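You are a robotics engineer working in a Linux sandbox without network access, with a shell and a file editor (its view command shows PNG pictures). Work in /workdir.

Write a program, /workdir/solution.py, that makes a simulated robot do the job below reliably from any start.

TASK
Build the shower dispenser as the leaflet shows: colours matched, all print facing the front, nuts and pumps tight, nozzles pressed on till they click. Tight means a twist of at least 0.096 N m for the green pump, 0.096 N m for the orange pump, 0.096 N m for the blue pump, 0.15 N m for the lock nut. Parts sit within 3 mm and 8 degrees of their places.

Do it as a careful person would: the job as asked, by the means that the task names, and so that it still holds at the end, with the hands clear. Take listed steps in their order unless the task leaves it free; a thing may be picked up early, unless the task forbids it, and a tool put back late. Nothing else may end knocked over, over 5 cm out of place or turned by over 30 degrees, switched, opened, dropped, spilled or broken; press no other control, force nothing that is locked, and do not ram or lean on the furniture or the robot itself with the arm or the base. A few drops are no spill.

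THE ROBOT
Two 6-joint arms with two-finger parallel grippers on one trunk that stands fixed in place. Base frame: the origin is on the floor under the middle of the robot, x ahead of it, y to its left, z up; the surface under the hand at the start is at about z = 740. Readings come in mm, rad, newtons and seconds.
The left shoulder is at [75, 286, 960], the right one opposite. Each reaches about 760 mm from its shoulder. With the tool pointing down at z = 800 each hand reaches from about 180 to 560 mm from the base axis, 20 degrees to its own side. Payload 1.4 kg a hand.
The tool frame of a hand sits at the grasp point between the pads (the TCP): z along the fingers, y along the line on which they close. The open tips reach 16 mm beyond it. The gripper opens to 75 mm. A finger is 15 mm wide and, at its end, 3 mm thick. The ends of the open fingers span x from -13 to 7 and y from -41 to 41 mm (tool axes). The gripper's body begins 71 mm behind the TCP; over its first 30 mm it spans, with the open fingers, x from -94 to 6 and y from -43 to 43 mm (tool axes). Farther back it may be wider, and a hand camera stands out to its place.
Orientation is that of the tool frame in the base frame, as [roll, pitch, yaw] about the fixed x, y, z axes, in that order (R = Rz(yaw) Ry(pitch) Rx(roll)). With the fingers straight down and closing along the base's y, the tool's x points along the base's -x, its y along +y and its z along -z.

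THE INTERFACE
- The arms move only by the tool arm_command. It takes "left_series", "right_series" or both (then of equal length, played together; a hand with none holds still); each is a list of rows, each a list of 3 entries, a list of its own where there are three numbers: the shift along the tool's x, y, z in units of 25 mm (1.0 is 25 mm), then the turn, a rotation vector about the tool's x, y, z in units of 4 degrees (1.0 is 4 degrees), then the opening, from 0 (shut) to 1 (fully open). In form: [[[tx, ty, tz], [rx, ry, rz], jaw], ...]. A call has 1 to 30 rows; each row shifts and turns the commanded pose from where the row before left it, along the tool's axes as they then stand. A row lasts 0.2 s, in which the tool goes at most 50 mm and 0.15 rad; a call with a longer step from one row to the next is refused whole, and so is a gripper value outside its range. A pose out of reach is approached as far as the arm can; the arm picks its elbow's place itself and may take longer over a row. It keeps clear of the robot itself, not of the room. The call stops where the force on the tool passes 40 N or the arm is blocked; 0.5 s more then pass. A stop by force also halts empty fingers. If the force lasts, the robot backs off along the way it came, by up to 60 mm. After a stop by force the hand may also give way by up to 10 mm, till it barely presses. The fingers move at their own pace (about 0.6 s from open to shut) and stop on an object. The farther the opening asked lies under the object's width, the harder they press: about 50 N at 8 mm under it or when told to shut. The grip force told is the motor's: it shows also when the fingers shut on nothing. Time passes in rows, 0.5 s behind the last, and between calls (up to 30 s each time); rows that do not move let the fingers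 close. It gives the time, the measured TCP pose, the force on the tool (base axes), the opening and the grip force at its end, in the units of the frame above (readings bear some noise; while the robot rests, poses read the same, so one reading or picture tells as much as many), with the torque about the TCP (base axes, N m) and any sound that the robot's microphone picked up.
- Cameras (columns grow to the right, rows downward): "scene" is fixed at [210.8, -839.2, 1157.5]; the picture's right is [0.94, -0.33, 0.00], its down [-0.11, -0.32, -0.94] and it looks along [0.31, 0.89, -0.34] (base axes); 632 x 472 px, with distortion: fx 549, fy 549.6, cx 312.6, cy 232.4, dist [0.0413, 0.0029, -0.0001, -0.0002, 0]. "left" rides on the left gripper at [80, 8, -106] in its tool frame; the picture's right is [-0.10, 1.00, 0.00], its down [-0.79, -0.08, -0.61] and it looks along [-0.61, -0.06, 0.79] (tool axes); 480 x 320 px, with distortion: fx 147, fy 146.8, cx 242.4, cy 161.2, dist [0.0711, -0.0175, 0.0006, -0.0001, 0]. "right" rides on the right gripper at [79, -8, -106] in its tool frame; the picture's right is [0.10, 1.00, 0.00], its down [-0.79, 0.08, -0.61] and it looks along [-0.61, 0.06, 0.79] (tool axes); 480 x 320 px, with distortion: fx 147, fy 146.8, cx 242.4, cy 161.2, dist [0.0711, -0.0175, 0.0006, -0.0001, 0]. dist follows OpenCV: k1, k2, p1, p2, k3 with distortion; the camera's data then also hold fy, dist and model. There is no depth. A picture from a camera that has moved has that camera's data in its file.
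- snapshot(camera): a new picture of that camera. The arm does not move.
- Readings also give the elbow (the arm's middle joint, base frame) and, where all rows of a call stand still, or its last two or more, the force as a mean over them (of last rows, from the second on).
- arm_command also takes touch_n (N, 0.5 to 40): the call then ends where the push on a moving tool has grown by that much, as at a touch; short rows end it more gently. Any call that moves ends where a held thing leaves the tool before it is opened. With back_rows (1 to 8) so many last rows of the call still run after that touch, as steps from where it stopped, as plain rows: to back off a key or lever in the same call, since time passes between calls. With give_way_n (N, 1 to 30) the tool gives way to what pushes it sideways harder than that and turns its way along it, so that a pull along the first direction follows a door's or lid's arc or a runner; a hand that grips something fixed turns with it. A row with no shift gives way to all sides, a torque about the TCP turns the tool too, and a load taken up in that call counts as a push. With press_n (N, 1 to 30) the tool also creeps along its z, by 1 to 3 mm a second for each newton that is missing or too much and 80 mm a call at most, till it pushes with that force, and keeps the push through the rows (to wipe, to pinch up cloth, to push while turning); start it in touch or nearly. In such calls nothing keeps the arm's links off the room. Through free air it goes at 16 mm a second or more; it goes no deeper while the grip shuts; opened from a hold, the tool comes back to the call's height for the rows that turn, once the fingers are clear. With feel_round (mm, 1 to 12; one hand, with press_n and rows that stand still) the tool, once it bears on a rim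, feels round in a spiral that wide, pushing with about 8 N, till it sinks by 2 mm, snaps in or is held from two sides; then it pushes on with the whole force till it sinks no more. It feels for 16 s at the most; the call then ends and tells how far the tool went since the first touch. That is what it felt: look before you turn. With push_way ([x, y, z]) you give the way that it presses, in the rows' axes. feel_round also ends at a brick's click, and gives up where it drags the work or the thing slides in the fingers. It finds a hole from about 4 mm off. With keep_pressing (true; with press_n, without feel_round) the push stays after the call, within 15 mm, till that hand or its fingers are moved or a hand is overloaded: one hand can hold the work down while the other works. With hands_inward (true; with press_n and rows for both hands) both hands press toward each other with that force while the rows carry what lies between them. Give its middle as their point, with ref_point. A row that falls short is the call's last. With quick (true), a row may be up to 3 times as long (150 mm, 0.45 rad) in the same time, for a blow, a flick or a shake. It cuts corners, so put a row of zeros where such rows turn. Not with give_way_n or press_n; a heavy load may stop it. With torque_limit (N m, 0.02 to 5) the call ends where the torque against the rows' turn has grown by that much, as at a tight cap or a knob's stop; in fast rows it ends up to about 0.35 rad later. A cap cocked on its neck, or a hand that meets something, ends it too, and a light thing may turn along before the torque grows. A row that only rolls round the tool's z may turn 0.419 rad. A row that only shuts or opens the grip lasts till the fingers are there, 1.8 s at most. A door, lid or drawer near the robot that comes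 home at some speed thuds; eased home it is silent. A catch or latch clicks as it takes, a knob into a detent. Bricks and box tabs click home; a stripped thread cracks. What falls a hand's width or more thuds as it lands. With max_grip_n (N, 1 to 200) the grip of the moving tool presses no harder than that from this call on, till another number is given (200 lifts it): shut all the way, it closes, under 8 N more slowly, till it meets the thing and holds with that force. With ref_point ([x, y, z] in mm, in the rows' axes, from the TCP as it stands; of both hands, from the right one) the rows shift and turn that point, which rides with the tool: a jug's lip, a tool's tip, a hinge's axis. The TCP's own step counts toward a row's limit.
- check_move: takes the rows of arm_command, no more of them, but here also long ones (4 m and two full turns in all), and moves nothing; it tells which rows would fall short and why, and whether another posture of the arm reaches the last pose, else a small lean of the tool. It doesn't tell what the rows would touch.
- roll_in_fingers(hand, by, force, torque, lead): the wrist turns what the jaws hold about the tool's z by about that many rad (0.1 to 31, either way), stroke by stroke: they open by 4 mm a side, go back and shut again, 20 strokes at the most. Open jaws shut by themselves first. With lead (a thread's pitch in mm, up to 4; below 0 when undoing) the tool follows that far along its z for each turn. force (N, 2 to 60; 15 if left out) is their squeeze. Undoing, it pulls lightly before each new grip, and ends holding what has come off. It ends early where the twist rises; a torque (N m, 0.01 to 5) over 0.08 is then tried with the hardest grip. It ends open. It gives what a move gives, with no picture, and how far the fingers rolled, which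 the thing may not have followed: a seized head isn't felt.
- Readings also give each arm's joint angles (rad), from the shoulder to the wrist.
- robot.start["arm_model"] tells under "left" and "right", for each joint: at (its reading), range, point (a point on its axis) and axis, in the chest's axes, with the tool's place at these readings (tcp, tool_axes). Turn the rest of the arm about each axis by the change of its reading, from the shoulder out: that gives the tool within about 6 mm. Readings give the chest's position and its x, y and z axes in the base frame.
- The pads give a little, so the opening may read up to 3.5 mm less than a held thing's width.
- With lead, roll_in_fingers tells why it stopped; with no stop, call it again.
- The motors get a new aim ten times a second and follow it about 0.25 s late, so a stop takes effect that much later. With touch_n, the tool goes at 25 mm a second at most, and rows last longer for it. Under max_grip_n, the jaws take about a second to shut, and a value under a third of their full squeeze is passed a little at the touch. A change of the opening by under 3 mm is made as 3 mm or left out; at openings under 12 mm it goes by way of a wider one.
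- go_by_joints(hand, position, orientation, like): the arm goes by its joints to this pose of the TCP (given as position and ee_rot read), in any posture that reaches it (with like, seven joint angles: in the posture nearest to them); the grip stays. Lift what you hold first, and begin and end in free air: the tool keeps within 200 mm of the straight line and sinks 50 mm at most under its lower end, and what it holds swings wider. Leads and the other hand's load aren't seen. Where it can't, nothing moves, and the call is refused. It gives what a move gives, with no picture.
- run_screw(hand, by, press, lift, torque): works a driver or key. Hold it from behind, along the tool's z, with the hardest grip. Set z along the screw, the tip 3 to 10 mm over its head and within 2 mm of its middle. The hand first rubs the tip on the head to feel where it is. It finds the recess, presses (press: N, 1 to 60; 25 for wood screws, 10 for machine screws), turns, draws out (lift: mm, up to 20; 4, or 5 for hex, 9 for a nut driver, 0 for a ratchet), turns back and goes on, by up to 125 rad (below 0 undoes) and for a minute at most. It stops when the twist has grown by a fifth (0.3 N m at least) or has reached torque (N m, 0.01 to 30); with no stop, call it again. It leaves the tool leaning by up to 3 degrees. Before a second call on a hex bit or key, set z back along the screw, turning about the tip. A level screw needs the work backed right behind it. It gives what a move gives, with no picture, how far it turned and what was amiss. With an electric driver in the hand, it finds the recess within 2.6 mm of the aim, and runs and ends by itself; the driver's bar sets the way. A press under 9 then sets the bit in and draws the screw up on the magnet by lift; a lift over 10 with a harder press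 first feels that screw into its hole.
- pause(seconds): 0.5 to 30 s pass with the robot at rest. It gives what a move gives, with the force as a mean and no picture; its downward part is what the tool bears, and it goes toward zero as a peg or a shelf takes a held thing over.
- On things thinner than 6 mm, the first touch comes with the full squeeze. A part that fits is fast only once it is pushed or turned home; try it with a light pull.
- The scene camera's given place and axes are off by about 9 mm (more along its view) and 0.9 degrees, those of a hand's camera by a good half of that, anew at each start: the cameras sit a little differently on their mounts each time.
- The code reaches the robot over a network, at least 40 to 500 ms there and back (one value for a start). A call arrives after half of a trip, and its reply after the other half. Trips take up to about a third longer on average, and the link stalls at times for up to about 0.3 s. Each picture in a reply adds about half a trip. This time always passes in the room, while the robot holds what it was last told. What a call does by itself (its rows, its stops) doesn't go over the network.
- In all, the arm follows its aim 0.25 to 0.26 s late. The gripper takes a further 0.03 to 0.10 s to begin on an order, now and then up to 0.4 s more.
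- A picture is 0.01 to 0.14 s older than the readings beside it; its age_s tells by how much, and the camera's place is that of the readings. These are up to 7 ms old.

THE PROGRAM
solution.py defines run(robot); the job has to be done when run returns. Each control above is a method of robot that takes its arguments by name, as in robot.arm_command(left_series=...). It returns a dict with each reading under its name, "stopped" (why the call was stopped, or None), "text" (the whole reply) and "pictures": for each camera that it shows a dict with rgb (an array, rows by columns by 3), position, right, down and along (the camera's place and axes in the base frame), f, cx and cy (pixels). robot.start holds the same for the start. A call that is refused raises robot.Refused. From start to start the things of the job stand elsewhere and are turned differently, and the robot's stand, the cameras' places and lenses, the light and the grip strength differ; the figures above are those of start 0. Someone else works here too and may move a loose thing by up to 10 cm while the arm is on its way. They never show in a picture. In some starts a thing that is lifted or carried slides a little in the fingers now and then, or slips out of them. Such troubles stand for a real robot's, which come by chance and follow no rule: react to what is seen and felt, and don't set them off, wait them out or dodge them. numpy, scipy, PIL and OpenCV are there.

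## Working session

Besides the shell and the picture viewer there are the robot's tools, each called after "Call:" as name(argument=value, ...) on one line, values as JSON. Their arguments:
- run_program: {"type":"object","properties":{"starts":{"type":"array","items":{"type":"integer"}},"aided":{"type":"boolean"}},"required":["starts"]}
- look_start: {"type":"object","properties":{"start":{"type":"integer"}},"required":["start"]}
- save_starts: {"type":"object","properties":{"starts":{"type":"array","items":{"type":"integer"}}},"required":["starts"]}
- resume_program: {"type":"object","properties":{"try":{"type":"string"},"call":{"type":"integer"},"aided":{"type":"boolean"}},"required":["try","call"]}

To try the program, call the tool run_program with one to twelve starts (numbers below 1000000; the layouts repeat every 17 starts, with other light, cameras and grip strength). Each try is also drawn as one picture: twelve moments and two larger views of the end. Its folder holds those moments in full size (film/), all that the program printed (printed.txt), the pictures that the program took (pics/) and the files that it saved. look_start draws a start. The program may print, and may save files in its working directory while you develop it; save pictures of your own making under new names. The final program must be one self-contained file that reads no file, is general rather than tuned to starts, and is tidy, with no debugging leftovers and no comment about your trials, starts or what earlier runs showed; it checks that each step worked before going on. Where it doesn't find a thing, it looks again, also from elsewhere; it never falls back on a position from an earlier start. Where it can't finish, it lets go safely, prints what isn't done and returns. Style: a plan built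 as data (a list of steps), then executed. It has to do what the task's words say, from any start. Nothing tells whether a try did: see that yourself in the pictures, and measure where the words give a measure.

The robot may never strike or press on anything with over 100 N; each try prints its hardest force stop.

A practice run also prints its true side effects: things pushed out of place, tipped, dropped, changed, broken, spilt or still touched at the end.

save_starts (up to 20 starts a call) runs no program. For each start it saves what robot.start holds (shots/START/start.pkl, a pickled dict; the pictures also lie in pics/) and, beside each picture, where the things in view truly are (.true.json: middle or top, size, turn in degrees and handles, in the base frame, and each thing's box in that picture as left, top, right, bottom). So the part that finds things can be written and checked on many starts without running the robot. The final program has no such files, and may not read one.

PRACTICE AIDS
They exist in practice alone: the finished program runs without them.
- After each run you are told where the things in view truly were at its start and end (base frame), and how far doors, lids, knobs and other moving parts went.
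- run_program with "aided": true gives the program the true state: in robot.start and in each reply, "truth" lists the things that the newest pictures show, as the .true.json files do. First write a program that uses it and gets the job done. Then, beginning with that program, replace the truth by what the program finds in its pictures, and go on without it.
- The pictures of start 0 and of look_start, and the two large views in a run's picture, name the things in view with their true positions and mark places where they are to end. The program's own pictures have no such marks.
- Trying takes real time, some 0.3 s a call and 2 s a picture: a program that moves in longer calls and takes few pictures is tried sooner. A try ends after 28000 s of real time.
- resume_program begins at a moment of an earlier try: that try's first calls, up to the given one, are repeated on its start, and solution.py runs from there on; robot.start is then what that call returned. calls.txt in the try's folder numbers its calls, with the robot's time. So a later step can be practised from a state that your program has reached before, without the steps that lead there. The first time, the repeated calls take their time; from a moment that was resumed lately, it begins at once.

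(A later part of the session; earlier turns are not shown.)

```bash
cd /workdir; cat src/f_picture.py; sed -n 1,200p src/g_map.py
```

```text
# ---------------------------------------------------------------- pictures

HUES = {"table": (0.14, -0.33), "grey": (0.05, -0.13), "wood": (0.31, -0.56),
        "green": (-0.42, -0.54), "orange": (0.56, -0.92), "blue": (-0.33, 0.27)}
COARSE = 3


def hue_of(rgb):
    logs = np.log(cv2.GaussianBlur(rgb.astype(np.float32), (0, 0), 0.6) + 2)
    return logs[..., ::2] - logs[..., 1:2]


def table_tint(rgb):
    """The gains that give the table its usual hue in this camera."""
    hues, mode = hue_of(rgb).reshape(-1, 2), np.array(HUES["table"])
    for radius in (0.2, 0.12, 0.08, 0.05, 0.05):
        mode = np.median(hues[norm(hues - mode) < radius], 0)
    return np.exp(np.insert(HUES["table"] - mode, 1, 0)).astype(np.float32)


def contrast(first, second):
    """Colour weights that rise from one paint to the other, or zeros where the sign is open."""
    if "black" in (first, second):
        return np.full(3, ((first == "black") - (second == "black")) / 3)
    if first == second or not {first, second} & set(COLOURS):
        return np.zeros(3)
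    return unit(unit(SHADES[PAINTS.index(second)]) - unit(SHADES[PAINTS.index(first)]))


CONTRASTS = np.array([[contrast(first, second) for second in PAINTS] for first in PAINTS])


def sample(image, pixels, mode=cv2.INTER_LINEAR, **options):
    count, width = pixels.size // 2, 1024
    flat = np.zeros((count + width - count % width, 2), np.float32)
    flat[:count] = pixels.reshape(-1, 2)
    values = cv2.remap(image, flat.reshape(-1, width, 2), None, mode, **options)
    return values.reshape(-1, *image.shape[2:])[:count].reshape(pixels.shape[:-1] + image.shape[2:])


class Picture:
    """One picture of a hand's camera, with its lens and the arm's posture at that moment."""

    def __init__(self, data, arm):
        self.arm, self.hand = arm, Shape(hand_solids(arm.side, arm.opening)[:-2])
        self.q = joints_for(arm.root, camera_pose(data) @ inverse(arm.mount))
        self.raw = np.asarray(data["rgb"], np.uint8)
        self.size = np.array(self.raw.shape[1::-1])
        self.focal = np.array([data["f"], data.get("fy", data["f"])])
        self.centre = np.array([data["cx"], data["cy"]])
        self.dist = np.asarray(data.get("dist", np.zeros(5)), float)
        self.likeness = self.sort_paints(self.raw * arm.tint)
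        self.place()

    def place(self):
        self.pose, self.tool = self.arm.camera_at(self.q), self.arm.tool_at(self.q)

    def sort_paints(self, rgb):
        """For each paint, how much each pixel looks like it, from -100 to 100."""
        hues = hue_of(rgb)
        gaps = {name: norm(hues - np.float32(hue)) for name, hue in HUES.items()}
        lead = {name: (np.min([gaps[other] for other in gaps if other != name], 0) - gaps[name]) / 0.08
                for name in gaps}
        lead["orange"] = np.minimum(-0.58 - hues[..., 1], hues[..., 0] - 0.25) / 0.08
        lead["blue"] = (hues[..., 1] - hues[..., 0] + 0.03) / 0.1
        level = np.median(rgb[..., 1][lead["table"] > 0.5]) if (lead["table"] > 0.5).any() else 170
        light = rgb.max(-1) / level
        for colour in (*COLOURS, "wood"):
            lead[colour] = np.minimum(lead[colour], (light - 0.1) / 0.08)
        lead["black"] = (0.42 - light) / 0.15
        pale = np.maximum(lead["grey"], (light / cv2.blur(light + 0.01, (15, 15)) - 1.12) / 0.08)
        lead["white"] = cv2.dilate(np.minimum(pale, (light - 0.6) / 0.1), np.ones((2, 2)))
        lead["grey"] = np.maximum(lead["grey"], (0.15 - light) / 0.08)
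        self.gain = self.arm.tint * np.float32(170 / level)
        return {name: (100 * np.clip(value, -1, 1)).astype(np.int8) for name, value in lead.items()}

    def distort(self, flat):
        k1, k2, p1, p2, k3 = self.dist
        x, y = flat[..., 0], flat[..., 1]
        r2 = x * x + y * y
        held = np.minimum(r2, 4.0)
        radial = 1 + held * (k1 + held * (k2 + held * k3))
        return np.stack([x * radial + 2 * p1 * x * y + p2 * (r2 + 2 * x * x),
                         y * radial + p1 * (r2 + 2 * y * y) + 2 * p2 * x * y], -1)

    def pixels(self, points):
        local = (points - self.pose[:3, 3]) @ self.pose[:3, :3]
        flat = local[..., :2] / np.maximum(local[..., 2:], 1.0)
        flat /= np.maximum(norm(flat)[..., None] / 6, 1)
        return self.distort(flat) * self.focal + self.centre

    def rays(self, pixels):
        flat = seen = (pixels - self.centre) / self.focal
        for _ in range(6):
            flat = flat + seen - self.distort(flat)
        return unit(np.concatenate([flat, np.ones_like(flat[..., :1])], -1)) @ self.pose[:3, :3].T

    def shows(self, pixels, margin=4):
        return ((pixels >= margin) & (pixels <= self.size - 1 - margin)).all(-1)

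    def cast(self, pixels, things):
        """What the hand and these things put at these pixels: distance, paint, and whether it is the hand."""
        rays = self.rays(pixels).reshape(-1, 3)
        depth, paint, hand = np.full(len(rays), 5000.0), np.zeros(len(rays), int), np.zeros(len(rays), bool)
        for shape, pose in [(thing.kind, thing.pose) for thing in things] + [(self.hand, self.tool)]:
            far, painted = shape.cast(apply(inverse(pose), self.pose[:3, 3]), rays @ pose[:3, :3])
            nearer = far < depth
            depth[nearer], paint[nearer], hand[nearer] = far[nearer], painted[nearer], shape is self.hand
        return [value.reshape(pixels.shape[:-1]) for value in (depth, paint, hand)]

    def edge_offsets(self, pixels, normals, contrasts, ridges, reach):
        """Along each normal: where the picture has a line of the kind expected, and how clear it is."""
        steps = np.arange(-np.ceil(3 * reach) - 2.5, np.ceil(3 * reach) + 2.6, 0.5)
        line, along = pixels[:, None] + normals[:, None] * steps[:, None], normals[:, None, ::-1] * [1, -1]
        rgb = self.raw * self.gain
        profile = sum(sample(rgb, line + k * along, borderMode=cv2.BORDER_REPLICATE) for k in (-1, 0, 1)) / 3
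        rise = profile[:, 5:-3] - profile[:, 3:-5]
        answer = np.where(contrasts.any(1)[:, None], (rise * contrasts[:, None]).sum(-1), 0.4 * norm(rise))
        answer[ridges] = 0.5 * (profile[:, 4:-4] - (profile[:, 8:] + profile[:, :-8]) / 2)[ridges].mean(-1)
        before, here, after, steps = answer[:, :-2], answer[:, 1:-1], answer[:, 2:], steps[5:-5]
        merit = ((here >= before) & (here > after)) * np.maximum(here, 0) * np.exp(-(steps / reach) ** 2 / 2)
        best = np.arange(len(pixels)), merit.argmax(1)
        bend = np.minimum(before[best] - 2 * here[best] + after[best], -1e-6)
        offsets = steps[best[1]] + np.clip(0.25 * (before[best] - after[best]) / bend, -0.25, 0.25)
        return offsets, (merit[best] > 0) * here[best] ** 2 / (here[best] ** 2 + 12)


class Backdrop:
    """A picture together with what the hand and the known things hide or explain in it."""

    def __init__(self, picture, things):
        self.picture = picture
        cells = grid(*[np.arange(COARSE // 2, size + COARSE, COARSE) for size in picture.size[::-1]])[:, ::-1]
        depth, paint, _ = picture.cast(cells.reshape(-1, len(np.unique(cells[:, 0])), 2), things)
        self.depth, self.paint = cv2.erode(depth.astype(np.float32), np.ones((3, 3))), paint
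        self.maps = {}

    def enlarged(self, coarse):
        width, height = self.picture.size
        return coarse.repeat(COARSE, 0).repeat(COARSE, 1)[:height, :width]

    def open_map(self, paint):
        """A paint's likeness, with zeros where a known thing has that paint."""
        if paint not in self.maps:
            alike = [PAINTS.index(name) for name in (("steel", "white", "black") if paint in ("grey", "white") else [paint])]
            taken = cv2.dilate(np.isin(self.paint, alike).astype(np.uint8), np.ones((3, 3)))
            likeness = self.picture.likeness[paint]
            if paint == "orange":
                wooden = self.enlarged(self.paint == PAINTS.index("wood"))
                likeness = np.where(wooden, np.minimum(likeness, -self.picture.likeness["wood"]), likeness)
            self.maps[paint] = (likeness * self.enlarged(taken == 0)).astype(np.int16)
        return self.maps[paint]

    def paint_at(self, paint, points, distance):
        """From -1 to 1, how much these points look like a paint; zero where that is hidden or explained."""
        pixels = self.picture.pixels(points)
        free = sample(self.depth, pixels / COARSE - 0.33, mode=cv2.INTER_NEAREST) > distance - 12
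        return sample(self.open_map(paint), pixels) * free / 100

    def evidence(self, kind, poses):
        """For each pose: how well the marks' outlines agree with the picture, and how much of them is in view."""
        total, eyes = np.zeros((2, len(poses))), apply(inverse(poses), self.picture.pose[:3, 3])
        for mark in kind.marks:
            facing = mark.faces @ eyes.T > (mark.faces * mark.points).sum(-1)[..., None]
            point, pose = np.nonzero(facing[0] != facing[1])
            placed = np.einsum("nij,...nj->...ni", poses[pose, :3, :3], mark.probes[:, :, point], optimize=True)
            distance = norm(eyes[pose] - mark.points[point])
            inside, outside = self.paint_at(mark.paint, (placed + poses[pose, :3, 3]).astype(np.float32), distance)
            seen = (inside != 0) & (outside != 0)
            weights = mark.lengths[point] * np.minimum(1, 250 / distance) * mark.share
            weights /= np.bincount(pose, mark.lengths[point], len(poses))[pose]
            for row, values in zip(total, (seen * (inside - outside) / 2, seen)):
                row += np.bincount(pose, weights * values.mean(0), len(poses))
        return total


# ---------------------------------------------------------------- the map

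RESTING = np.array([8, 8, 0.2, 0.002, 0.002, 0.15])
LOOSE = np.array([8, 8, 6, 0.2, 0.2, 0.2])
SLIDE = np.array([0.2, 0.03, 0.45, 0.002, 0.01, 0.002])     # between the pads; z is up, y the closing line
MODEL_ERROR = np.diag(np.array([0.2, 0.2, 0.2, 0.002, 0.002, 0.002]) ** 2)
HALO = 0.3      # pixels by which all outlines of a thing may seem too wide or too narrow
Edges = namedtuple("Edges", "points ways weights contrasts ridges outward")


def copied(values):
    return {name: value.copy() if isinstance(value, np.ndarray) else value for name, value in values.items()}


class Map:
    """Where the things are and how the arms truly lie, estimated together in one Kalman filter."""

    def __init__(self, start):
        self.arms = [Arm(name, start, k * ARM_SPREAD.size) for k, name in enumerate(("left", "right"))]
        self.things = make_things(2 * ARM_SPREAD.size)
        self.spread = np.diag(np.r_[np.tile(ARM_SPREAD.ravel(), 2), np.ones(6 * len(self.things))] ** 2)
        self.random = np.random.default_rng(0)

    def known(self, *without):
        return [thing for thing in self.things.values() if thing.known and thing.base.known and thing not in without]

    def put(self, thing, pose, spread, parent=None):
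        """Takes the thing to be at this pose, to within this spread in its parent's axes."""
        thing.parent, thing.known = parent, True
        thing.local = pose if parent is None else inverse(parent.pose) @ pose
        self.spread[thing.slot, :] = self.spread[:, thing.slot] = 0
        self.loosen(thing, spread)

    def lose(self, thing):
        """Keeps a thing's last pose only as a hint for the search."""
        thing.local, thing.parent, thing.known = thing.pose, None, False
        thing.votes = np.zeros_like(thing.votes)

    def remember(self):
        nodes = [self, *self.arms, *self.things.values()]
        return [(node, copied(vars(node))) for node in nodes]

    @staticmethod
    def recall(memory):
        for node, values in memory:
            vars(node).update(copied(values))

    def in_sight(self, eye, points, but=None):
        """Which of the points no known thing hides from the eye, but for one."""
        rays, depth = unit(points - eye), np.inf
        for thing in (thing for thing in self.known() if thing.base is not but):
            depth = np.minimum(depth, thing.kind.cast(apply(inverse(thing.pose), eye), rays @ thing.pose[:3, :3])[0])
        return depth > norm(points - eye) - 2

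    def loosen(self, thing, spread):
        """Adds to the doubt about a thing's pose; a held one slides between the pads and swings about them."""
        ways = np.eye(6) * spread
        if thing.parent in self.arms:
            up = unit(thing.parent.pose[2, :3] * [1, 0, 1])
            ways = lever(thing.local[:3, 3] - PAD) @ np.kron(np.eye(2), np.c_[np.cross(Y, up), Y, up]) @ ways
        self.spread[np.ix_(thing.slot, thing.slot)] += ways @ ways.T

    def effects(self, node):
        """How each unknown shifts and turns a thing or a tool, about the room's origin."""
        matrix = np.zeros((6, len(self.spread)))
        if isinstance(node, Arm):
            matrix[:, node.slot] = node.effects(node.tool_at, node.q)
        elif node is not None:
            axes = np.eye(3) if node.parent is None else node.parent.pose[:3, :3]
            matrix = self.effects(node.parent)
            matrix[:, node.slot] = lever(-node.pose[:3, 3]) @ np.kron(np.eye(2), axes)
        return matrix

    def absorb(self, change):
        for arm in self.arms:
            arm.errors = arm.errors + change[arm.slot].reshape(ARM_SPREAD.shape)
        for thing in self.known():
            thing.local = nudged(thing.local, change[thing.slot])

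    def enter(self, picture):
        """Forgets what held only for the posture of this arm's last picture."""
        arm = picture.arm
        keep, slot = np.exp(-norm(picture.q - arm.last_look) / 0.7), arm.slot.reshape(-1, 6)[WOBBLE]
        arm.last_look = picture.q
        arm.errors[WOBBLE] *= keep
        self.spread[slot, :] *= keep
        self.spread[:, slot] *= keep
        self.spread[slot, slot] += (1 - keep ** 2) * ARM_SPREAD[WOBBLE] ** 2
        picture.place()

    # ------------------------------------------------------------ searching by paint

    def scores(self, thing, backdrops, poses):
        """How well the paints in the pictures agree with the thing at each pose, at most 1."""
        parts = [part for part in self.things.values()
                 if part is thing or (part.base is thing and not thing.known and part.kind.radius > 60)]
        agreement, seen = np.sum([backdrop.evidence(part.kind, poses @ inverse(thing.pose) @ part.pose)
                                  for part in parts for backdrop in backdrops], 0)
        scores = agreement / (seen + 0.2 * np.sqrt(len(backdrops)))
        return scores - (thing.kind.faces_us & (poses[:, 0, 1] < 0.5))

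    def best_pose(self, thing, backdrops, poses, jitter, scales=(0.5, 0.3, 0.17, 0.1)):
        """The pose that agrees best with the pictures, starting from these; and its score."""
        middle = frame(thing.kind.middle)
        for scale in (*scales, 0):
            scores = self.scores(thing, backdrops, poses)
            order = np.argsort(-scores)[:12]
            best = poses[order[0]], scores[order[0]]
            steps = scale * self.random.standard_normal((25, len(order), 6)) @ jitter
            steps[0] = 0
            poses = (nudged(poses[order] @ middle, steps) @ inverse(middle)).reshape(-1, 4, 4)
        return best

    def search_resting(self, thing, backdrops, rest_, radius):
        """Looks for the thing in one of its ways of resting, within this radius of its last place."""
        mark, spots = thing.kind.marks[0], [np.zeros((0, 3))]
        centre = apply(rest_, mark.centre)
        for backdrop in backdrops:
            rays = backdrop.picture.rays(np.argwhere(backdrop.open_map(mark.paint)[::2, ::2] > 50)[:, ::-1] * 2.0)
            eye, rays = backdrop.picture.pose[:3, 3], rays[rays[:, 2] < -0.1]
            points = eye + rays * (centre[2] - eye[2]) / rays[:, 2:]
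            on_table = (np.abs(points[:, :2] - [550, 0]) < [400, 680]).all(1)
            spots.append(points[on_table & (norm((points - thing.middle)[:, :2]) < radius + thing.kind.radius)])
        cells, votes = np.unique((np.vstack(spots) / 8).round() * 8 * [1, 1, 0], axis=0, return_counts=True)
        if not len(cells):
            return None, 0
        count = int(np.clip(12 * len(cells), 400, 2500))
        chosen = cells[self.random.choice(len(cells), count, p=np.sqrt(votes) / np.sqrt(votes).sum())]
        poses = frame(chosen, about(Z, self.random.uniform(0, 2 * np.pi, count))) @ frame(-centre * [1, 1, 0]) @ rest_
        jitter = np.diag([8 + thing.kind.radius / 5, 8 + thing.kind.radius / 5, 0, 0, 0, 0.6])
        pose, _ = self.best_pose(thing, backdrops, poses, jitter)
        turned = nudged(pose @ frame(mark.centre), np.outer(np.arange(0, 360, 3) * DEG, np.eye(6)[5]))
        return self.best_pose(thing, backdrops, turned @ frame(-mark.centre), jitter / 4)

    def search_anyhow(self, thing, backdrops, radius):
        """Looks for the thing in any pose, where several pictures show its paint with nothing to explain it."""
        mark, span = thing.kind.marks[0], np.arange(-radius, radius, 5)
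        points = np.float32(grid(thing.middle[0] + span, thing.middle[1] + span, TABLE + np.arange(3, 190, 5)))
        votes = sum(backdrop.paint_at(mark.paint, points, norm(points - backdrop.picture.pose[:3, 3]) + 6)
                    for backdrop in backdrops)
        points = points[votes > max(1.3, 0.7 * votes.max())]
        if not len(points):
            return None, 0
        spots = points[self.random.choice(len(points), 100)]
        spots[::2] = [points[norm(points - spot) < norm(np.ptp(mark.points, axis=0))].mean(0) for spot in spots[::2]]
        turns = Rotation.random(3000, random_state=self.random).as_matrix()
        poses = frame(spots.repeat(30, 0), turns) @ frame(-mark.centre)
        jitter = np.diag([8, 8, 8, 0.6, 0.6, 0.6])
        pose, _ = self.best_pose(thing, backdrops, poses, jitter, (0.7, 0.5, 0.4, 0.3, 0.2))
        turned = frame(apply(pose, mark.centre), turns) @ frame(-mark.centre)
        return self.best_pose(thing, backdrops, np.concatenate([[pose], turned]), jitter, (0.4, 0.3, 0.2, 0.12, 0.07))

    # ------------------------------------------------------------ measuring by edges

    def edge_points(self, picture, thing):
        """Points along those lines of the thing that show in the picture."""
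        pose, eye = thing.pose, picture.pose[:3, 3]
        start, end, styles = thing.kind.lines(apply(inverse(pose), eye))
        lengths = np.minimum(norm(picture.pixels(apply(pose, start)) - picture.pixels(apply(pose, end))), 300) / 2.5
        counts = np.maximum(lengths.round(), 1).astype(int)
        points, line = subdivide(start, end, counts)
        ways, styles, weights = unit(end - start)[line], styles[line], np.minimum(lengths / counts, 1)[line]
        pixels, normals, _ = self.edge_geometry(picture, pose, points, ways)
        probes = pixels + normals * np.array([0, -0.7, 0.7, -2.5, 2.5])[:, None, None]
        depth, paint, hand = picture.cast(np.clip(probes, -50, picture.size + 50), self.known())
        keep = picture.shows(pixels) & (depth[0] > norm(apply(pose, points) - eye) - 0.8)
        keep &= (hand[1:3] == hand[3:]).all(0)
        keep &= (paint[1] != paint[2]) | (styles != Shape.EDGE) | (paint[1] == PAINTS.index("steel"))
        outward = np.sign(depth[2] - depth[1]) * (np.abs(depth[2] - depth[1]) > 8) * (styles == Shape.EDGE)
        values = points, ways, weights, CONTRASTS[paint[1], paint[2]], styles == Shape.RIDGE, outward
        return Edges(*[value[keep] for value in values])

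    @staticmethod
    def edge_geometry(picture, pose, points, ways):
        """Pixels and normals of edge points, and how a step of the thing moves them along the normals."""
        placed = apply(pose, points)
        pixels = picture.pixels(placed)
        slopes = (picture.pixels(placed + 0.01 * np.eye(3)[:, None]) - pixels) / 0.01
        normals = unit(np.einsum("kna,nk->na", slopes, ways @ pose[:3, :3].T))[:, ::-1] * [1, -1]
        pull = np.einsum("kna,na->nk", slopes, normals)
        return pixels, normals, np.c_[pull, np.cross(placed - pose[:3, 3], pull)]

    def fit(self, picture, thing, prior):
        """Moves the thing onto its edges in the picture; gives the fit's quality and its normal equations."""
        expected = thing.pose
        to_local = np.eye(4) if thing.parent is None else inverse(thing.parent.pose)
        edges = self.edge_points(picture, thing)
        if edges.weights.sum() < 6:
            return None
        slopes = self.edge_geometry(picture, expected, edges.points, edges.ways)[2]
        doubt = np.sqrt(((slopes @ prior) * slopes).sum(1).mean())
        if doubt > 2:
            at_middle = lever(thing.middle - expected[:3, 3])
            jitter = 1.3 * np.linalg.cholesky(at_middle @ prior @ at_middle.T + 1e-9 * np.eye(6)).T
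            steps = self.random.standard_normal((int(min(40 * doubt ** 2, 1200)), 6)) @ jitter
            poses = nudged(expected @ frame(thing.kind.middle), steps) @ frame(-thing.kind.middle)
            backdrop = Backdrop(picture, self.known(thing))
            thing.local = to_local @ self.best_pose(thing, [backdrop], poses, jitter)[0]
```

```bash
cd /workdir; sed -n 200,341p src/g_map.py; cat dev.py lg.py
```

```text
            thing.local = to_local @ self.best_pose(thing, [backdrop], poses, jitter)[0]
        prior = np.pad(prior, (0, 1)) + np.diag([0] * 6 + [HALO ** 2])
        for k, reach in enumerate([3, 3, 2, 2, 1.3, 1.3, 0.9, 0.9][0 if doubt > 2 else 3 if doubt > 0.9 else 5:]):
            if doubt > 0.9 and k % 2 == (doubt <= 2):
                edges = self.edge_points(picture, thing)
                if edges.weights.sum() < 6:
                    return None
            pixels, normals, slopes = self.edge_geometry(picture, thing.pose, edges.points, edges.ways)
            offsets, clarity = picture.edge_offsets(pixels, normals, edges.contrasts, edges.ridges, reach)
            slopes, step = np.c_[slopes, edges.outward], np.r_[step_between(expected, thing.pose), 0]
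            offsets += slopes @ step
            trust = clarity * edges.weights / np.sqrt(1 + edges.weights.sum() / 60) / (0.55 * reach) ** 2
            for _ in range(4):
                weighted = slopes.T * trust / (1 + ((offsets - slopes @ step) / (0.8 * reach)) ** 2) ** 2
                information, pull = weighted @ slopes, weighted @ offsets
                step = np.linalg.solve(np.eye(7) + prior @ information, prior @ pull)
            thing.local = to_local @ nudged(expected, step[:6])
        quality = (clarity * edges.weights) @ (np.abs(offsets - slopes @ step) < 0.8) / edges.weights.sum()
        shared = information[:6, 6] / (information[6, 6] + HALO ** -2)
        return quality, information[:6, :6] - np.outer(shared, information[6, :6]), pull[:6] - shared * pull[6]

    def measure(self, picture, thing, least=0.42):
        """Corrects the map by the thing's edges. Gives the fit's quality, or None if too little is in view."""
        if not len(thing.kind.edges) or not picture.shows(picture.pixels(thing.middle), -100):
            return None
        link = self.effects(thing)
        link[:, picture.arm.slot] -= picture.arm.effects(picture.arm.camera_at, picture.q)
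        link = lever(thing.pose[:3, 3]) @ link
        prior, before = link @ self.spread @ link.T, thing.local
        result = self.fit(picture, thing, prior + MODEL_ERROR)
        thing.local = before
        if result is None:
            return None
        quality, information, pull = result
        damping = np.linalg.inv(np.eye(6) + information @ (prior + MODEL_ERROR))
        surprise = (damping @ pull) @ (prior + MODEL_ERROR) @ (damping @ pull)
        if quality >= least and surprise < 40:
            gain = self.spread @ link.T @ damping
            self.spread -= gain @ information @ link @ self.spread
            self.spread = (self.spread + self.spread.T) / 2
            self.absorb(gain @ pull)
            picture.place()
            return quality
        return 0.0

    def take_in(self, picture, *wanted):
        """Measures the known things in a picture, these first; gives the quality of each one's fit."""
        self.enter(picture)
        others = sorted(self.known(*wanted), key=lambda thing: -len(thing.kind.marks) * thing.kind.radius)
        fits = {thing: self.measure(picture, thing, thing.kind.least if thing in wanted else 0.6) for thing in [*wanted, *others]}
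        for thing in fits:
            if fits[thing] and thing.base is thing:
                self.read_sign(picture, thing)
        return fits

    def take_in_held(self, picture, load, *wanted):
        """The same with a load among the wanted things, which may have slid or swung in the fingers."""
        memory, trials = self.remember(), []
        for slide, doubt in ((1, 0), (8, 0.09), (25, 0.13)):
            if max((trial[0] for trial in trials), default=0) < 0.9 - doubt:
                self.recall(memory)
                self.loosen(load, SLIDE * slide ** np.array([1, 0.5, 1, 0.5, 1, 0.5]))
                fits = self.take_in(picture, *wanted)
                trials.append((fits[load] - doubt if fits[load] else -doubt, fits, self.remember()))
        _, fits, memory = max(trials, key=lambda trial: trial[0])
        self.recall(memory)
        picture.place()
        return fits

    def read_sign(self, picture, thing):
        """Lets a picture vote on which way round a thing is, and turns the thing's frame to the best twin."""
        sign, eye = thing.kind.sign, picture.pose[:3, 3]
        if sign is None or norm(eye - thing.middle) > sign.reach:
            return
        for twin, pose in enumerate(thing.pose @ sign.twins):
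            to_eye, colours = apply(inverse(pose), eye) - sign.inner.mean(0), []
            facing = unit(to_eye) @ sign.normal
            for probes, share in ((sign.inner, 0.5), (sign.outer, 0.25)) if facing > 0.35 else ():
                points = apply(pose, probes)
                pixels = picture.pixels(points)
                seen = picture.shows(pixels)
                seen[seen] = picture.cast(pixels[seen], self.known())[0] > norm(eye - points[seen]) - 2
                if seen.mean() >= share:
                    colours.append(sample(picture.raw, pixels[seen]).mean(0) * picture.gain / SHADES[1])
            if len(colours) == 2:
                weight = min(1, 0.6 * facing * sign.reach / norm(to_eye)) ** 2
                thing.votes[twin] = np.clip(thing.votes[twin] + weight * sign.test(*colours), -2, 2)
        thing.turn_to(thing.votes.argmax() if thing.votes.max() > thing.votes[0] + 0.25 else 0)

    # ------------------------------------------------------------ finding

    def guesses(self, thing, backdrops, radius, usual, likely):
        """Poses that the paints suggest, each with its score, its spread and how far-fetched it is, if that is known."""
        found = [(pose, self.scores(thing, backdrops, pose[None])[0] + 0.15, LOOSE / 5, 0) for pose in likely]
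        for k, rest_ in enumerate(thing.kind.rests[:1 if usual else None]):
            guess = self.search_resting(thing, backdrops, rest_, radius)
            found.append((*guess, RESTING if len(backdrops) > 1 else RESTING * [3, 3, 1, 1, 1, 1], 0.03 * (k > 0)))
            if not usual and len(backdrops) > 1:
                found.append((*guess, LOOSE, None))
        if not usual and len(backdrops) > 1 and radius < 300:
            found.append((*self.search_anyhow(thing, backdrops, radius), LOOSE, None))
        return found

    def oddness(self, thing):
        """How far-fetched a pose is that is no way of resting: it needs another thing to lean on."""
        if height_of(thing.pose, thing.kind.corners) < -4:
            return 1.0
        others = Space([other for other in self.known(thing) if other.parent not in self.arms])
        return 0.1 if others.room(shifted(thing.pose, 5 * Z)[None], kind_skin(thing.kind))[0] < 10 else 0.35

    def bears_out(self, thing, pictures):
        """Measures a thing in all pictures; gives the fits' mean quality, or zero if too many fail."""
        fits = []
        for picture in sorted(pictures, key=lambda picture: norm(picture.pose[:3, 3] - thing.middle)):
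            self.enter(picture)
            fits.append(self.measure(picture, thing, thing.kind.least + 0.1))
        fits = np.array([fit for fit in fits if fit is not None] or [not len(thing.kind.edges)])
        return fits.mean() * (np.mean(fits > 0) >= 0.4)

    def find(self, thing, pictures, least=0.3, radius=np.inf, usual=False, likely=()):
        """Searches the pictures for a thing and checks it by its edges; says whether it is known now.

        With usual, only its usual way of resting is tried; likely poses are tried as well."""
        self.lose(thing)
        for picture in pictures:
            picture.place()
        backdrops, hint = [Backdrop(picture, self.known()) for picture in pictures], thing.pose
        guesses, trials = self.guesses(thing, backdrops, radius, usual, likely), [(0, self.remember())]
        least = max(least, max(guess[1] for guess in guesses) - 0.2)
        for pose, score, spread, doubt in guesses:
            if score >= least:
                self.put(thing, pose, spread)
                if quality := self.bears_out(thing, pictures):
                    trials.append((quality + score - (self.oddness(thing) if doubt is None else doubt), self.remember()))
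                self.recall(trials[0][1])
        self.recall(max(trials, key=lambda trial: trial[0])[1])
        if thing.known:
            thing.turn_like(hint)
            for picture in pictures:
                picture.place()
                self.read_sign(picture, thing)
        return thing.known
# dev wrapper: logging, truth comparison, state for resuming
from devv import *
import traceback
def f1(x): return np.array2string(np.asarray(x,float),precision=1,separator=',').replace(' ','').replace('.,',',').replace('.]',']')
class Spy:
    def __init__(s,r): s.r=r;s.start=r.start;s.Refused=r.Refused;s.n=0;s.t=0;s.truth=None;s.last=None;s.log=open('log.txt','w',buffering=1);s.npic=0
    def say(s,*a): print(f'[{s.n}|{s.t:.0f}]',*a,file=s.log)
    def __getattr__(s,k):
        def f(**a):
            r=getattr(s.r,k)(**a);s.n+=1;s.t=r.get('t',s.t)
            if k=='snapshot': s.truth=r.get('truth');s.npic+=1
            else:
                s.last=r
                odd=[l for l in r['text'].split('\n') if not l.startswith(('left','right','t:','chest'))]
                if odd or r['stopped']: s.say('!!',k,r['stopped'],odd)
            return r
        return f
def short(t): return t.name[0]+t.name.split()[-1][:3] if ' ' in t.name else t.name
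def pname(p): return None if p is None else p.name
def state(R):
    M=R.map
    return dict(n=R.robot.n,spread=M.spread.astype(np.float32),area=getattr(R,'area',None),arms=[{k:getattr(a,k) for k in('errors','aim','droop','jaw','last_look','tint','q','opening','mount','root','swing')} for a in M.arms],
      things={n:(t.local,pname(t.parent),t.known,t.votes) for n,t in M.things.items()},extra={k:v for k,v in vars(R).items() if k in('done','clicked','astray')},busy=R.arms.index(R.busy))
def restore(R,S):
    M=R.map;M.spread=S['spread'].astype(float);R.area=S['area'];nodes={**M.things,**{a.name:a for a in M.arms},None:None}
    for a,d in zip(M.arms,S['arms']): vars(a).update(d)
    for n,(l,p,k,pl) in S['things'].items(): t=M.things[n];t.local,t.parent,t.known,t.votes=l,nodes[p],k,(pl if np.shape(pl)==t.votes.shape else t.votes)
    vars(R).update(S.get('extra',{}));R.busy=R.arms[S.get('busy',0)]
def save(R,tag=''):
    os.makedirs('st',exist_ok=True);pickle.dump(state(R),open(f'st/{R.robot.n}.pkl','wb'));R.robot.say('== state',R.robot.n,tag)
def resumed(cls,robot,run,n,st):
    first=pickle.load(open(f'/workdir/shots/{st}/start.pkl','rb'));spy=Spy(robot);spy.start=first;spy.n=n
    R=cls(spy);restore(R,pickle.load(open(f'/workdir/runs/{run}/st/{n}.pkl','rb')));return R
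def rel_truth(R,t):
    """estimate minus truth, relative to the stand (stand axes)"""
    T=truth_poses(R.robot.truth or[]);st=R.things['stand']
    if 'stand' not in T or t is st: return ''
    c=[x for x in R.robot.truth if x['name'].replace('lock ','')==('nut' if 'nut' in t.name else t.name)]
    if not c: return ''
    pts=apply(t.pose,t.kind.corners);mid=(pts.min(0)+pts.max(0))/2 if tilt_of(t.pose)>.5 else t.middle
    x=min(c,key=lambda x:norm(x['centre']-mid));tr=apply(inverse(T['stand']),x['centre'])
    return f"true{f1(tr)}y{wrap(x['yaw']*DEG-yaw_of(T['stand']))/DEG:.0f}t{x['tilt']:.0f} err{f1(apply(inverse(st.pose),mid)-tr)}"
def traced(cls):
    class D(cls):
        def look(s,arm,*w):
            err=None
            try: r=super().look(arm,*w)
            except Trouble as e: err=e
            got=s.fits
            os.makedirs('lk',exist_ok=True);P=s.picture
            pickle.dump(s.robot.truth,open(f'lk/{s.robot.n}.tru','wb'));pickle.dump((state(s),P.arm.side,P.raw,P.focal,P.centre,P.dist),open(f'lk/{s.robot.n}.pkl','wb'))
            s.robot.say(' look',arm.name[0],*[f"{short(t)}:{-1 if got[t] is None else got[t]:.2f}".replace('0.','.')+(' '+rel_truth(s,t) if t is w[-1] or t.parent is arm else '') for t in w if got[t] is not None or t is w[-1]],'bad',*[short(t) for t,v in got.items() if v==0 and t not in w])
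            if err: raise err
            return r
        def ease(s,arm,pose,*a,**k):
            super().ease(arm,pose,*a,**k);m=step_between(pose,arm.pose);s.robot.say(' ease miss',f1(m[:3]),f1(m[3:]/DEG),'lag',f1((arm.aim-arm.q)*1000))
        def grip(s,arm,*a,**k):
            super().grip(arm,*a,**k);s.robot.say(' grip',f1(a),'->',arm.opening,s.robot.last[arm.name+'_finger_force'])
        def take(s,t,arm,g):
            T=t.pose@g.pose;s.robot.say('take',t.name,arm.name,f1(t.pose[:3,3]),'head',round(yaw_of(T@frame(rotation=DOWN))/DEG),'pitch',round(np.arccos(-T[2,2])/DEG),'w',g.width);return super().take(t,arm,g)
        def set_down(s,t,p):
            s.robot.say('set_down',t.name,f1(p[:3,3]),round(yaw_of(p)/DEG),round(tilt_of(p)/DEG));return super().set_down(t,p)
        def insert(s,t,*a,**k):
            s.robot.say('insert',t.name);return super().insert(t,*a,**k)
        def slot_in(s,t,*a,**k):
            s.robot.say('slot_in',t.name);return super().slot_in(t,*a,**k)
        def grope(s,t,h,poses):
            super().grope(t,h,poses);m=step_between(poses[-1],s.place_on(t,h));s.robot.say(' grope',len(poses),'at',f1(s.place_on(t,h)[:3,3]),'miss',f1(m[:3]),f1(m[3:]/DEG))
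        def feel_in(s,t,h,seat,rim,aside):
            r=super().feel_in(t,h,seat,rim,aside);s.robot.say(' feel_in',r,f1(aside),f'{s.rise_over(t,h,seat)-rim:.1f}');return r
        def press_on(s,t):
            a=t.parent;p=a.pose;n=s.robot.n;so=pressing(a,a.q)[1];r=super().press_on(t);m=step_between(p,a.pose);s.robot.say(' press',r,f'soft {so:.1f} calls',s.robot.n-n,f1(m[:3]),f1(m[3:]/DEG),f1(a.wrench[:3]));return r
        def let_go(s,arm,t,*a):
            super().let_go(arm,t,*a)
            if 'nozzle' in t.name and t.parent: s.look_at_work(arm,t)
        def search(s,t,*a,**k):
            s.robot.say('search',t.name,f1(t.middle));save(s,'search');r=super().search(t,*a,**k);s.robot.say(' found',f1(t.middle),'tilt',round(tilt_of(t.pose)/DEG),'yaw',round(wrap(yaw_of(t.pose)-yaw_of(s.things['stand'].pose))/DEG),f1(t.votes),rel_truth(s,t));return r
        def inspect(s,t):
            s.robot.say('inspect',t.name,f1(t.votes));super().inspect(t);s.robot.say(' inspected',f1(t.votes))
        def slide_along(s,t,p):
            s.robot.say('slide',f1(p[0]*[1,1,1/DEG]),'->',f1(p[-1]*[1,1,1/DEG]));super().slide_along(t,p);T=truth_poses(s.robot.truth or[]).get('stand')
            s.robot.say(' slid est',f1(t.pose[:2,3]),round(yaw_of(t.pose)/DEG),'true',*(() if T is None else (f1(T[:3,3]),round(yaw_of(T)/DEG))));save(s,'slid')
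        def longest_hold(s,t,p):
            r=super().longest_hold(t,p);s.robot.say(' hold',r[0].name,r[2],'of',len(p),'to',f1(p[r[2]-1][:2,3]),round(yaw_of(p[r[2]-1])/DEG));return r
        def winding(s,*a):
            r=super().winding(*a);s.robot.say(' winding',r.arm.name,*r[1:]);return r
        def stroke(s,ax,th,w,b,arc):
            r=super().stroke(ax,th,w,b,arc);a=w.arm;m=apply(inverse(ax),apply(a.pose,PAD));s.robot.say(f' stroke {arc:.0f} twist {r:.3f} lag {STIFFNESS[5]*(a.q-a.aim)[5]:.2f} tq {a.wrench[5]:.2f} open {a.opening} pad',f1(m));return r
        def scrub(s,arm,pose,*a):
            super().scrub(arm,pose,*a);m=step_between(pose,arm.pose);s.robot.say(' scrub',a,'miss',f1(m[:3]),f1(m[3:]/DEG))
        def survey(s):
            super().survey();s.robot.say('unknown',[n for n,t in s.things.items() if not t.known]);save(s,'survey')
    for name in ['attempt']:
        def f(s,step,name=name,**k):
            s.robot.say('STEP',step.part)
            try: getattr(cls,name)(s,step,**k)
            except Trouble as e:
                s.robot.say('TROUBLE',step.part,e,[f'{x.name}' for x in traceback.extract_tb(e.__traceback__)][1:]);save(s,'trouble')
                s.troubles=getattr(s,'troubles',0)+1
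                if s.troubles>=MAXT[0]: raise KeyboardInterrupt
                raise
            s.done=getattr(s,'done',[])+[step.part];save(s,'done '+step.part)
        setattr(D,name,f)
    return D
MAXT=[4]
def full(robot,resume=None,maxt=4,stages=None):
    MAXT[0]=maxt
    R=resumed(traced(Builder),robot,*resume) if resume else traced(Builder)(Spy(robot))
    try:
        if not resume: R.survey()
        done=getattr(R,'done',[])
        left=R.carry_out([[s for s in stage if s.part not in done] for stage in PLAN[:stages]]);R.withdraw();print('left',len(left))
    except KeyboardInterrupt: print('gave up')
    except Exception: traceback.print_exc(file=R.robot.log);print('crash')
    R.robot.say('END cpu',time.process_time(),'pics',R.robot.npic)
def load_look(run,n):
    S,side,raw,f,c,d=pickle.load(open(f'/workdir/runs/{run}/lk/{n}.pkl','rb'))
    class Rb: start=pickle.load(open('/workdir/shots/0/start.pkl','rb'))
    R=Builder(Rb);restore(R,S);a=R.arms[side<0];C=chain(a.root,a.q)[0]@a.mount
    P=Picture(dict(rgb=raw,f=f[0],fy=f[1],cx=c[0],cy=c[1],dist=d,position=C[:3,3],right=C[:3,0],down=C[:3,1],along=C[:3,2]),a)
    return R,P
import sys,re,glob
run=sorted(glob.glob(f'/workdir/runs/{sys.argv[1]}*'))[0];lo=int(sys.argv[2]);hi=int(sys.argv[3]);drop=sys.argv[4] if len(sys.argv)>4 else 'ease miss|== state|^ ?grip'
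for l in open(run+'/log.txt'):
    m=re.match(r'\[(\d+)\|(\d+)\] (.*)',l)
    if not m: print(l.rstrip()[:200]);continue
    if not lo<=int(m[1])<=hi or re.search(drop,m[3]): continue
    s=m[3].split(' bad')[0].replace('; the commanded pose is now the measured one','')
    if s.startswith(' look'):
        w=s.split();k=[i for i,x in enumerate(w) if x.startswith('true')]
        s=' '+w[1]+' '+' '.join(x for i,x in enumerate(w[2:],2) if x.startswith(('stand','true','err')) or i+1 in k or i==len(w)-1)
    if s.startswith('!!'): s=s.split(' [')[0] if 'None' not in s else s
    print(m[1],s[:170])
```

```bash
cd /workdir; for r in runs/025*; do echo "== $r"; grep TROUBLE $r/log.txt | sed -e 's/\[.attempt.*//' -e 's/TROUBLE //' | cut -c1-130; done
```

```text
== runs/025_start1020
[276|578] first nut the arm was stopped: stopped in row 17 (left hand): the held thing left the tool; the commanded pose is now th
[516|1104] green nozzle the green nozzle did not click 
[518|1110] green nozzle the arm was stopped: stopped in row 10 (right hand): the force on the tool passed its limit at 48 N (the r
[521|1114] green nozzle the arm was stopped: stopped in row 6 (right hand): the force on the tool passed its limit at 44 N (the re
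[525|1119] orange nozzle the green nozzle has swung in the fingers 
[528|1125] orange nozzle the green nozzle has swung in the fingers 
[530|1129] orange nozzle the green nozzle has swung in the fingers 
== runs/025_start1022
[105|272] stand the stand was not found 
[155|382] stand the stand was not found 
[205|489] stand the stand was not found 
[255|598] stand the stand was not found 
[305|706] stand the stand was not found 
[355|812] stand the stand was not found 
[405|921] stand the stand was not found 
== runs/025_start1023
[254|550] orange nameplate the orange nameplate did not go all the way down 
[377|823] first nut the fingers lost the thing that they were to turn 
[385|837] first nut the arm was stopped: stopped in row 9 (right hand): the held thing left the tool; the commanded pose is now th
[404|872] second nut the fingers did not close on the second nut 
[566|1252] orange pump the arm was stopped: stopped in row 12 (right hand): the held thing left the tool; the commanded pose is no
[576|1272] orange pump the arm was stopped: stopped in row 11 (right hand): the held thing left the tool; the commanded pose is no
== runs/025_start1025
[213|537] green nameplate the green nameplate is not in its place 
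[237|600] green nameplate the green nameplate did not go all the way down 
== runs/025_start1026
[514|1045] blue pump the blue pump is not on its thread 
[533|1085] blue pump the blue pump is not on its thread 
[552|1125] blue pump the arm was stopped: stopped in row 1 (right hand): the held thing left the tool; the commanded pose is now t
[645|1315] orange nozzle the orange nozzle did not click 
[664|1346] orange nozzle the orange nozzle did not click 
== runs/025_start1028
[248|608] blue flask the blue flask did not go in 
[315|790] blue flask the blue flask did not go in 
[380|969] blue flask the blue flask did not go in 
[435|1100] green nameplate the green nameplate did not go all the way down 
[463|1165] green nameplate the green nameplate is not in its place 
[488|1227] green nameplate the green nameplate did not go all the way down 
[526|1314] orange nameplate the orange nameplate did not go all the way down 
== runs/025_start1029
[262|477] orange nameplate the orange nameplate did not go all the way down 
[277|510] orange nameplate the orange nameplate did not go all the way down 
[344|618] first nut the fingers did not get round the first nut 
== runs/025_start1031
[221|539] green nameplate the green nameplate did not go all the way down 
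[236|579] green nameplate the green nameplate did not go all the way down 
[337|790] bar the fingers did not get round the bar 
[356|825] bar the fingers did not get round the bar 
[371|848] bar arm_command was refused: row 10 steps farther than a row can; nothing moved 
[377|859] bar the fingers did not get round the bar 
[431|986] first nut the fingers did not get round the first nut 
== runs/025_start1032
== runs/025_start1033
[42|110] stand the stand slipped out of the fingers 
[245|502] bar the fingers did not get round the bar 
[263|547] bar the fingers did not get round the bar 
[289|595] bar the fingers did not get round the bar 
[306|638] bar the fingers did not get round the bar 
[324|684] bar the fingers did not get round the bar 
[359|761] bar the fingers did not get round the bar 
== runs/025_start1035
[51|116] green flask the fingers did not close on the green flask 
[65|143] green flask no grasp takes the green flask to its place 
[78|170] green flask no grasp takes the green flask to its place 
[139|282] green flask no grasp takes the green flask to its place 
[162|333] green flask the fingers did not get round the green flask 
[186|381] green flask no grasp takes the green flask to its place 
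[228|455] green flask the fingers did not get round the green flask 
== runs/025_start1036
[153|297] green nameplate the green nameplate did not go all the way down 
[183|363] green nameplate the green nameplate is not in its place 
[185|368] green nameplate no grasp takes the green nameplate to its place 
[253|510] green nameplate no grasp takes the green nameplate to its place 
[270|557] green nameplate no grasp takes the green nameplate to its place 
[287|602] green nameplate no grasp takes the green nameplate to its place 
[307|661] green nameplate no grasp takes the green nameplate to its place 
```

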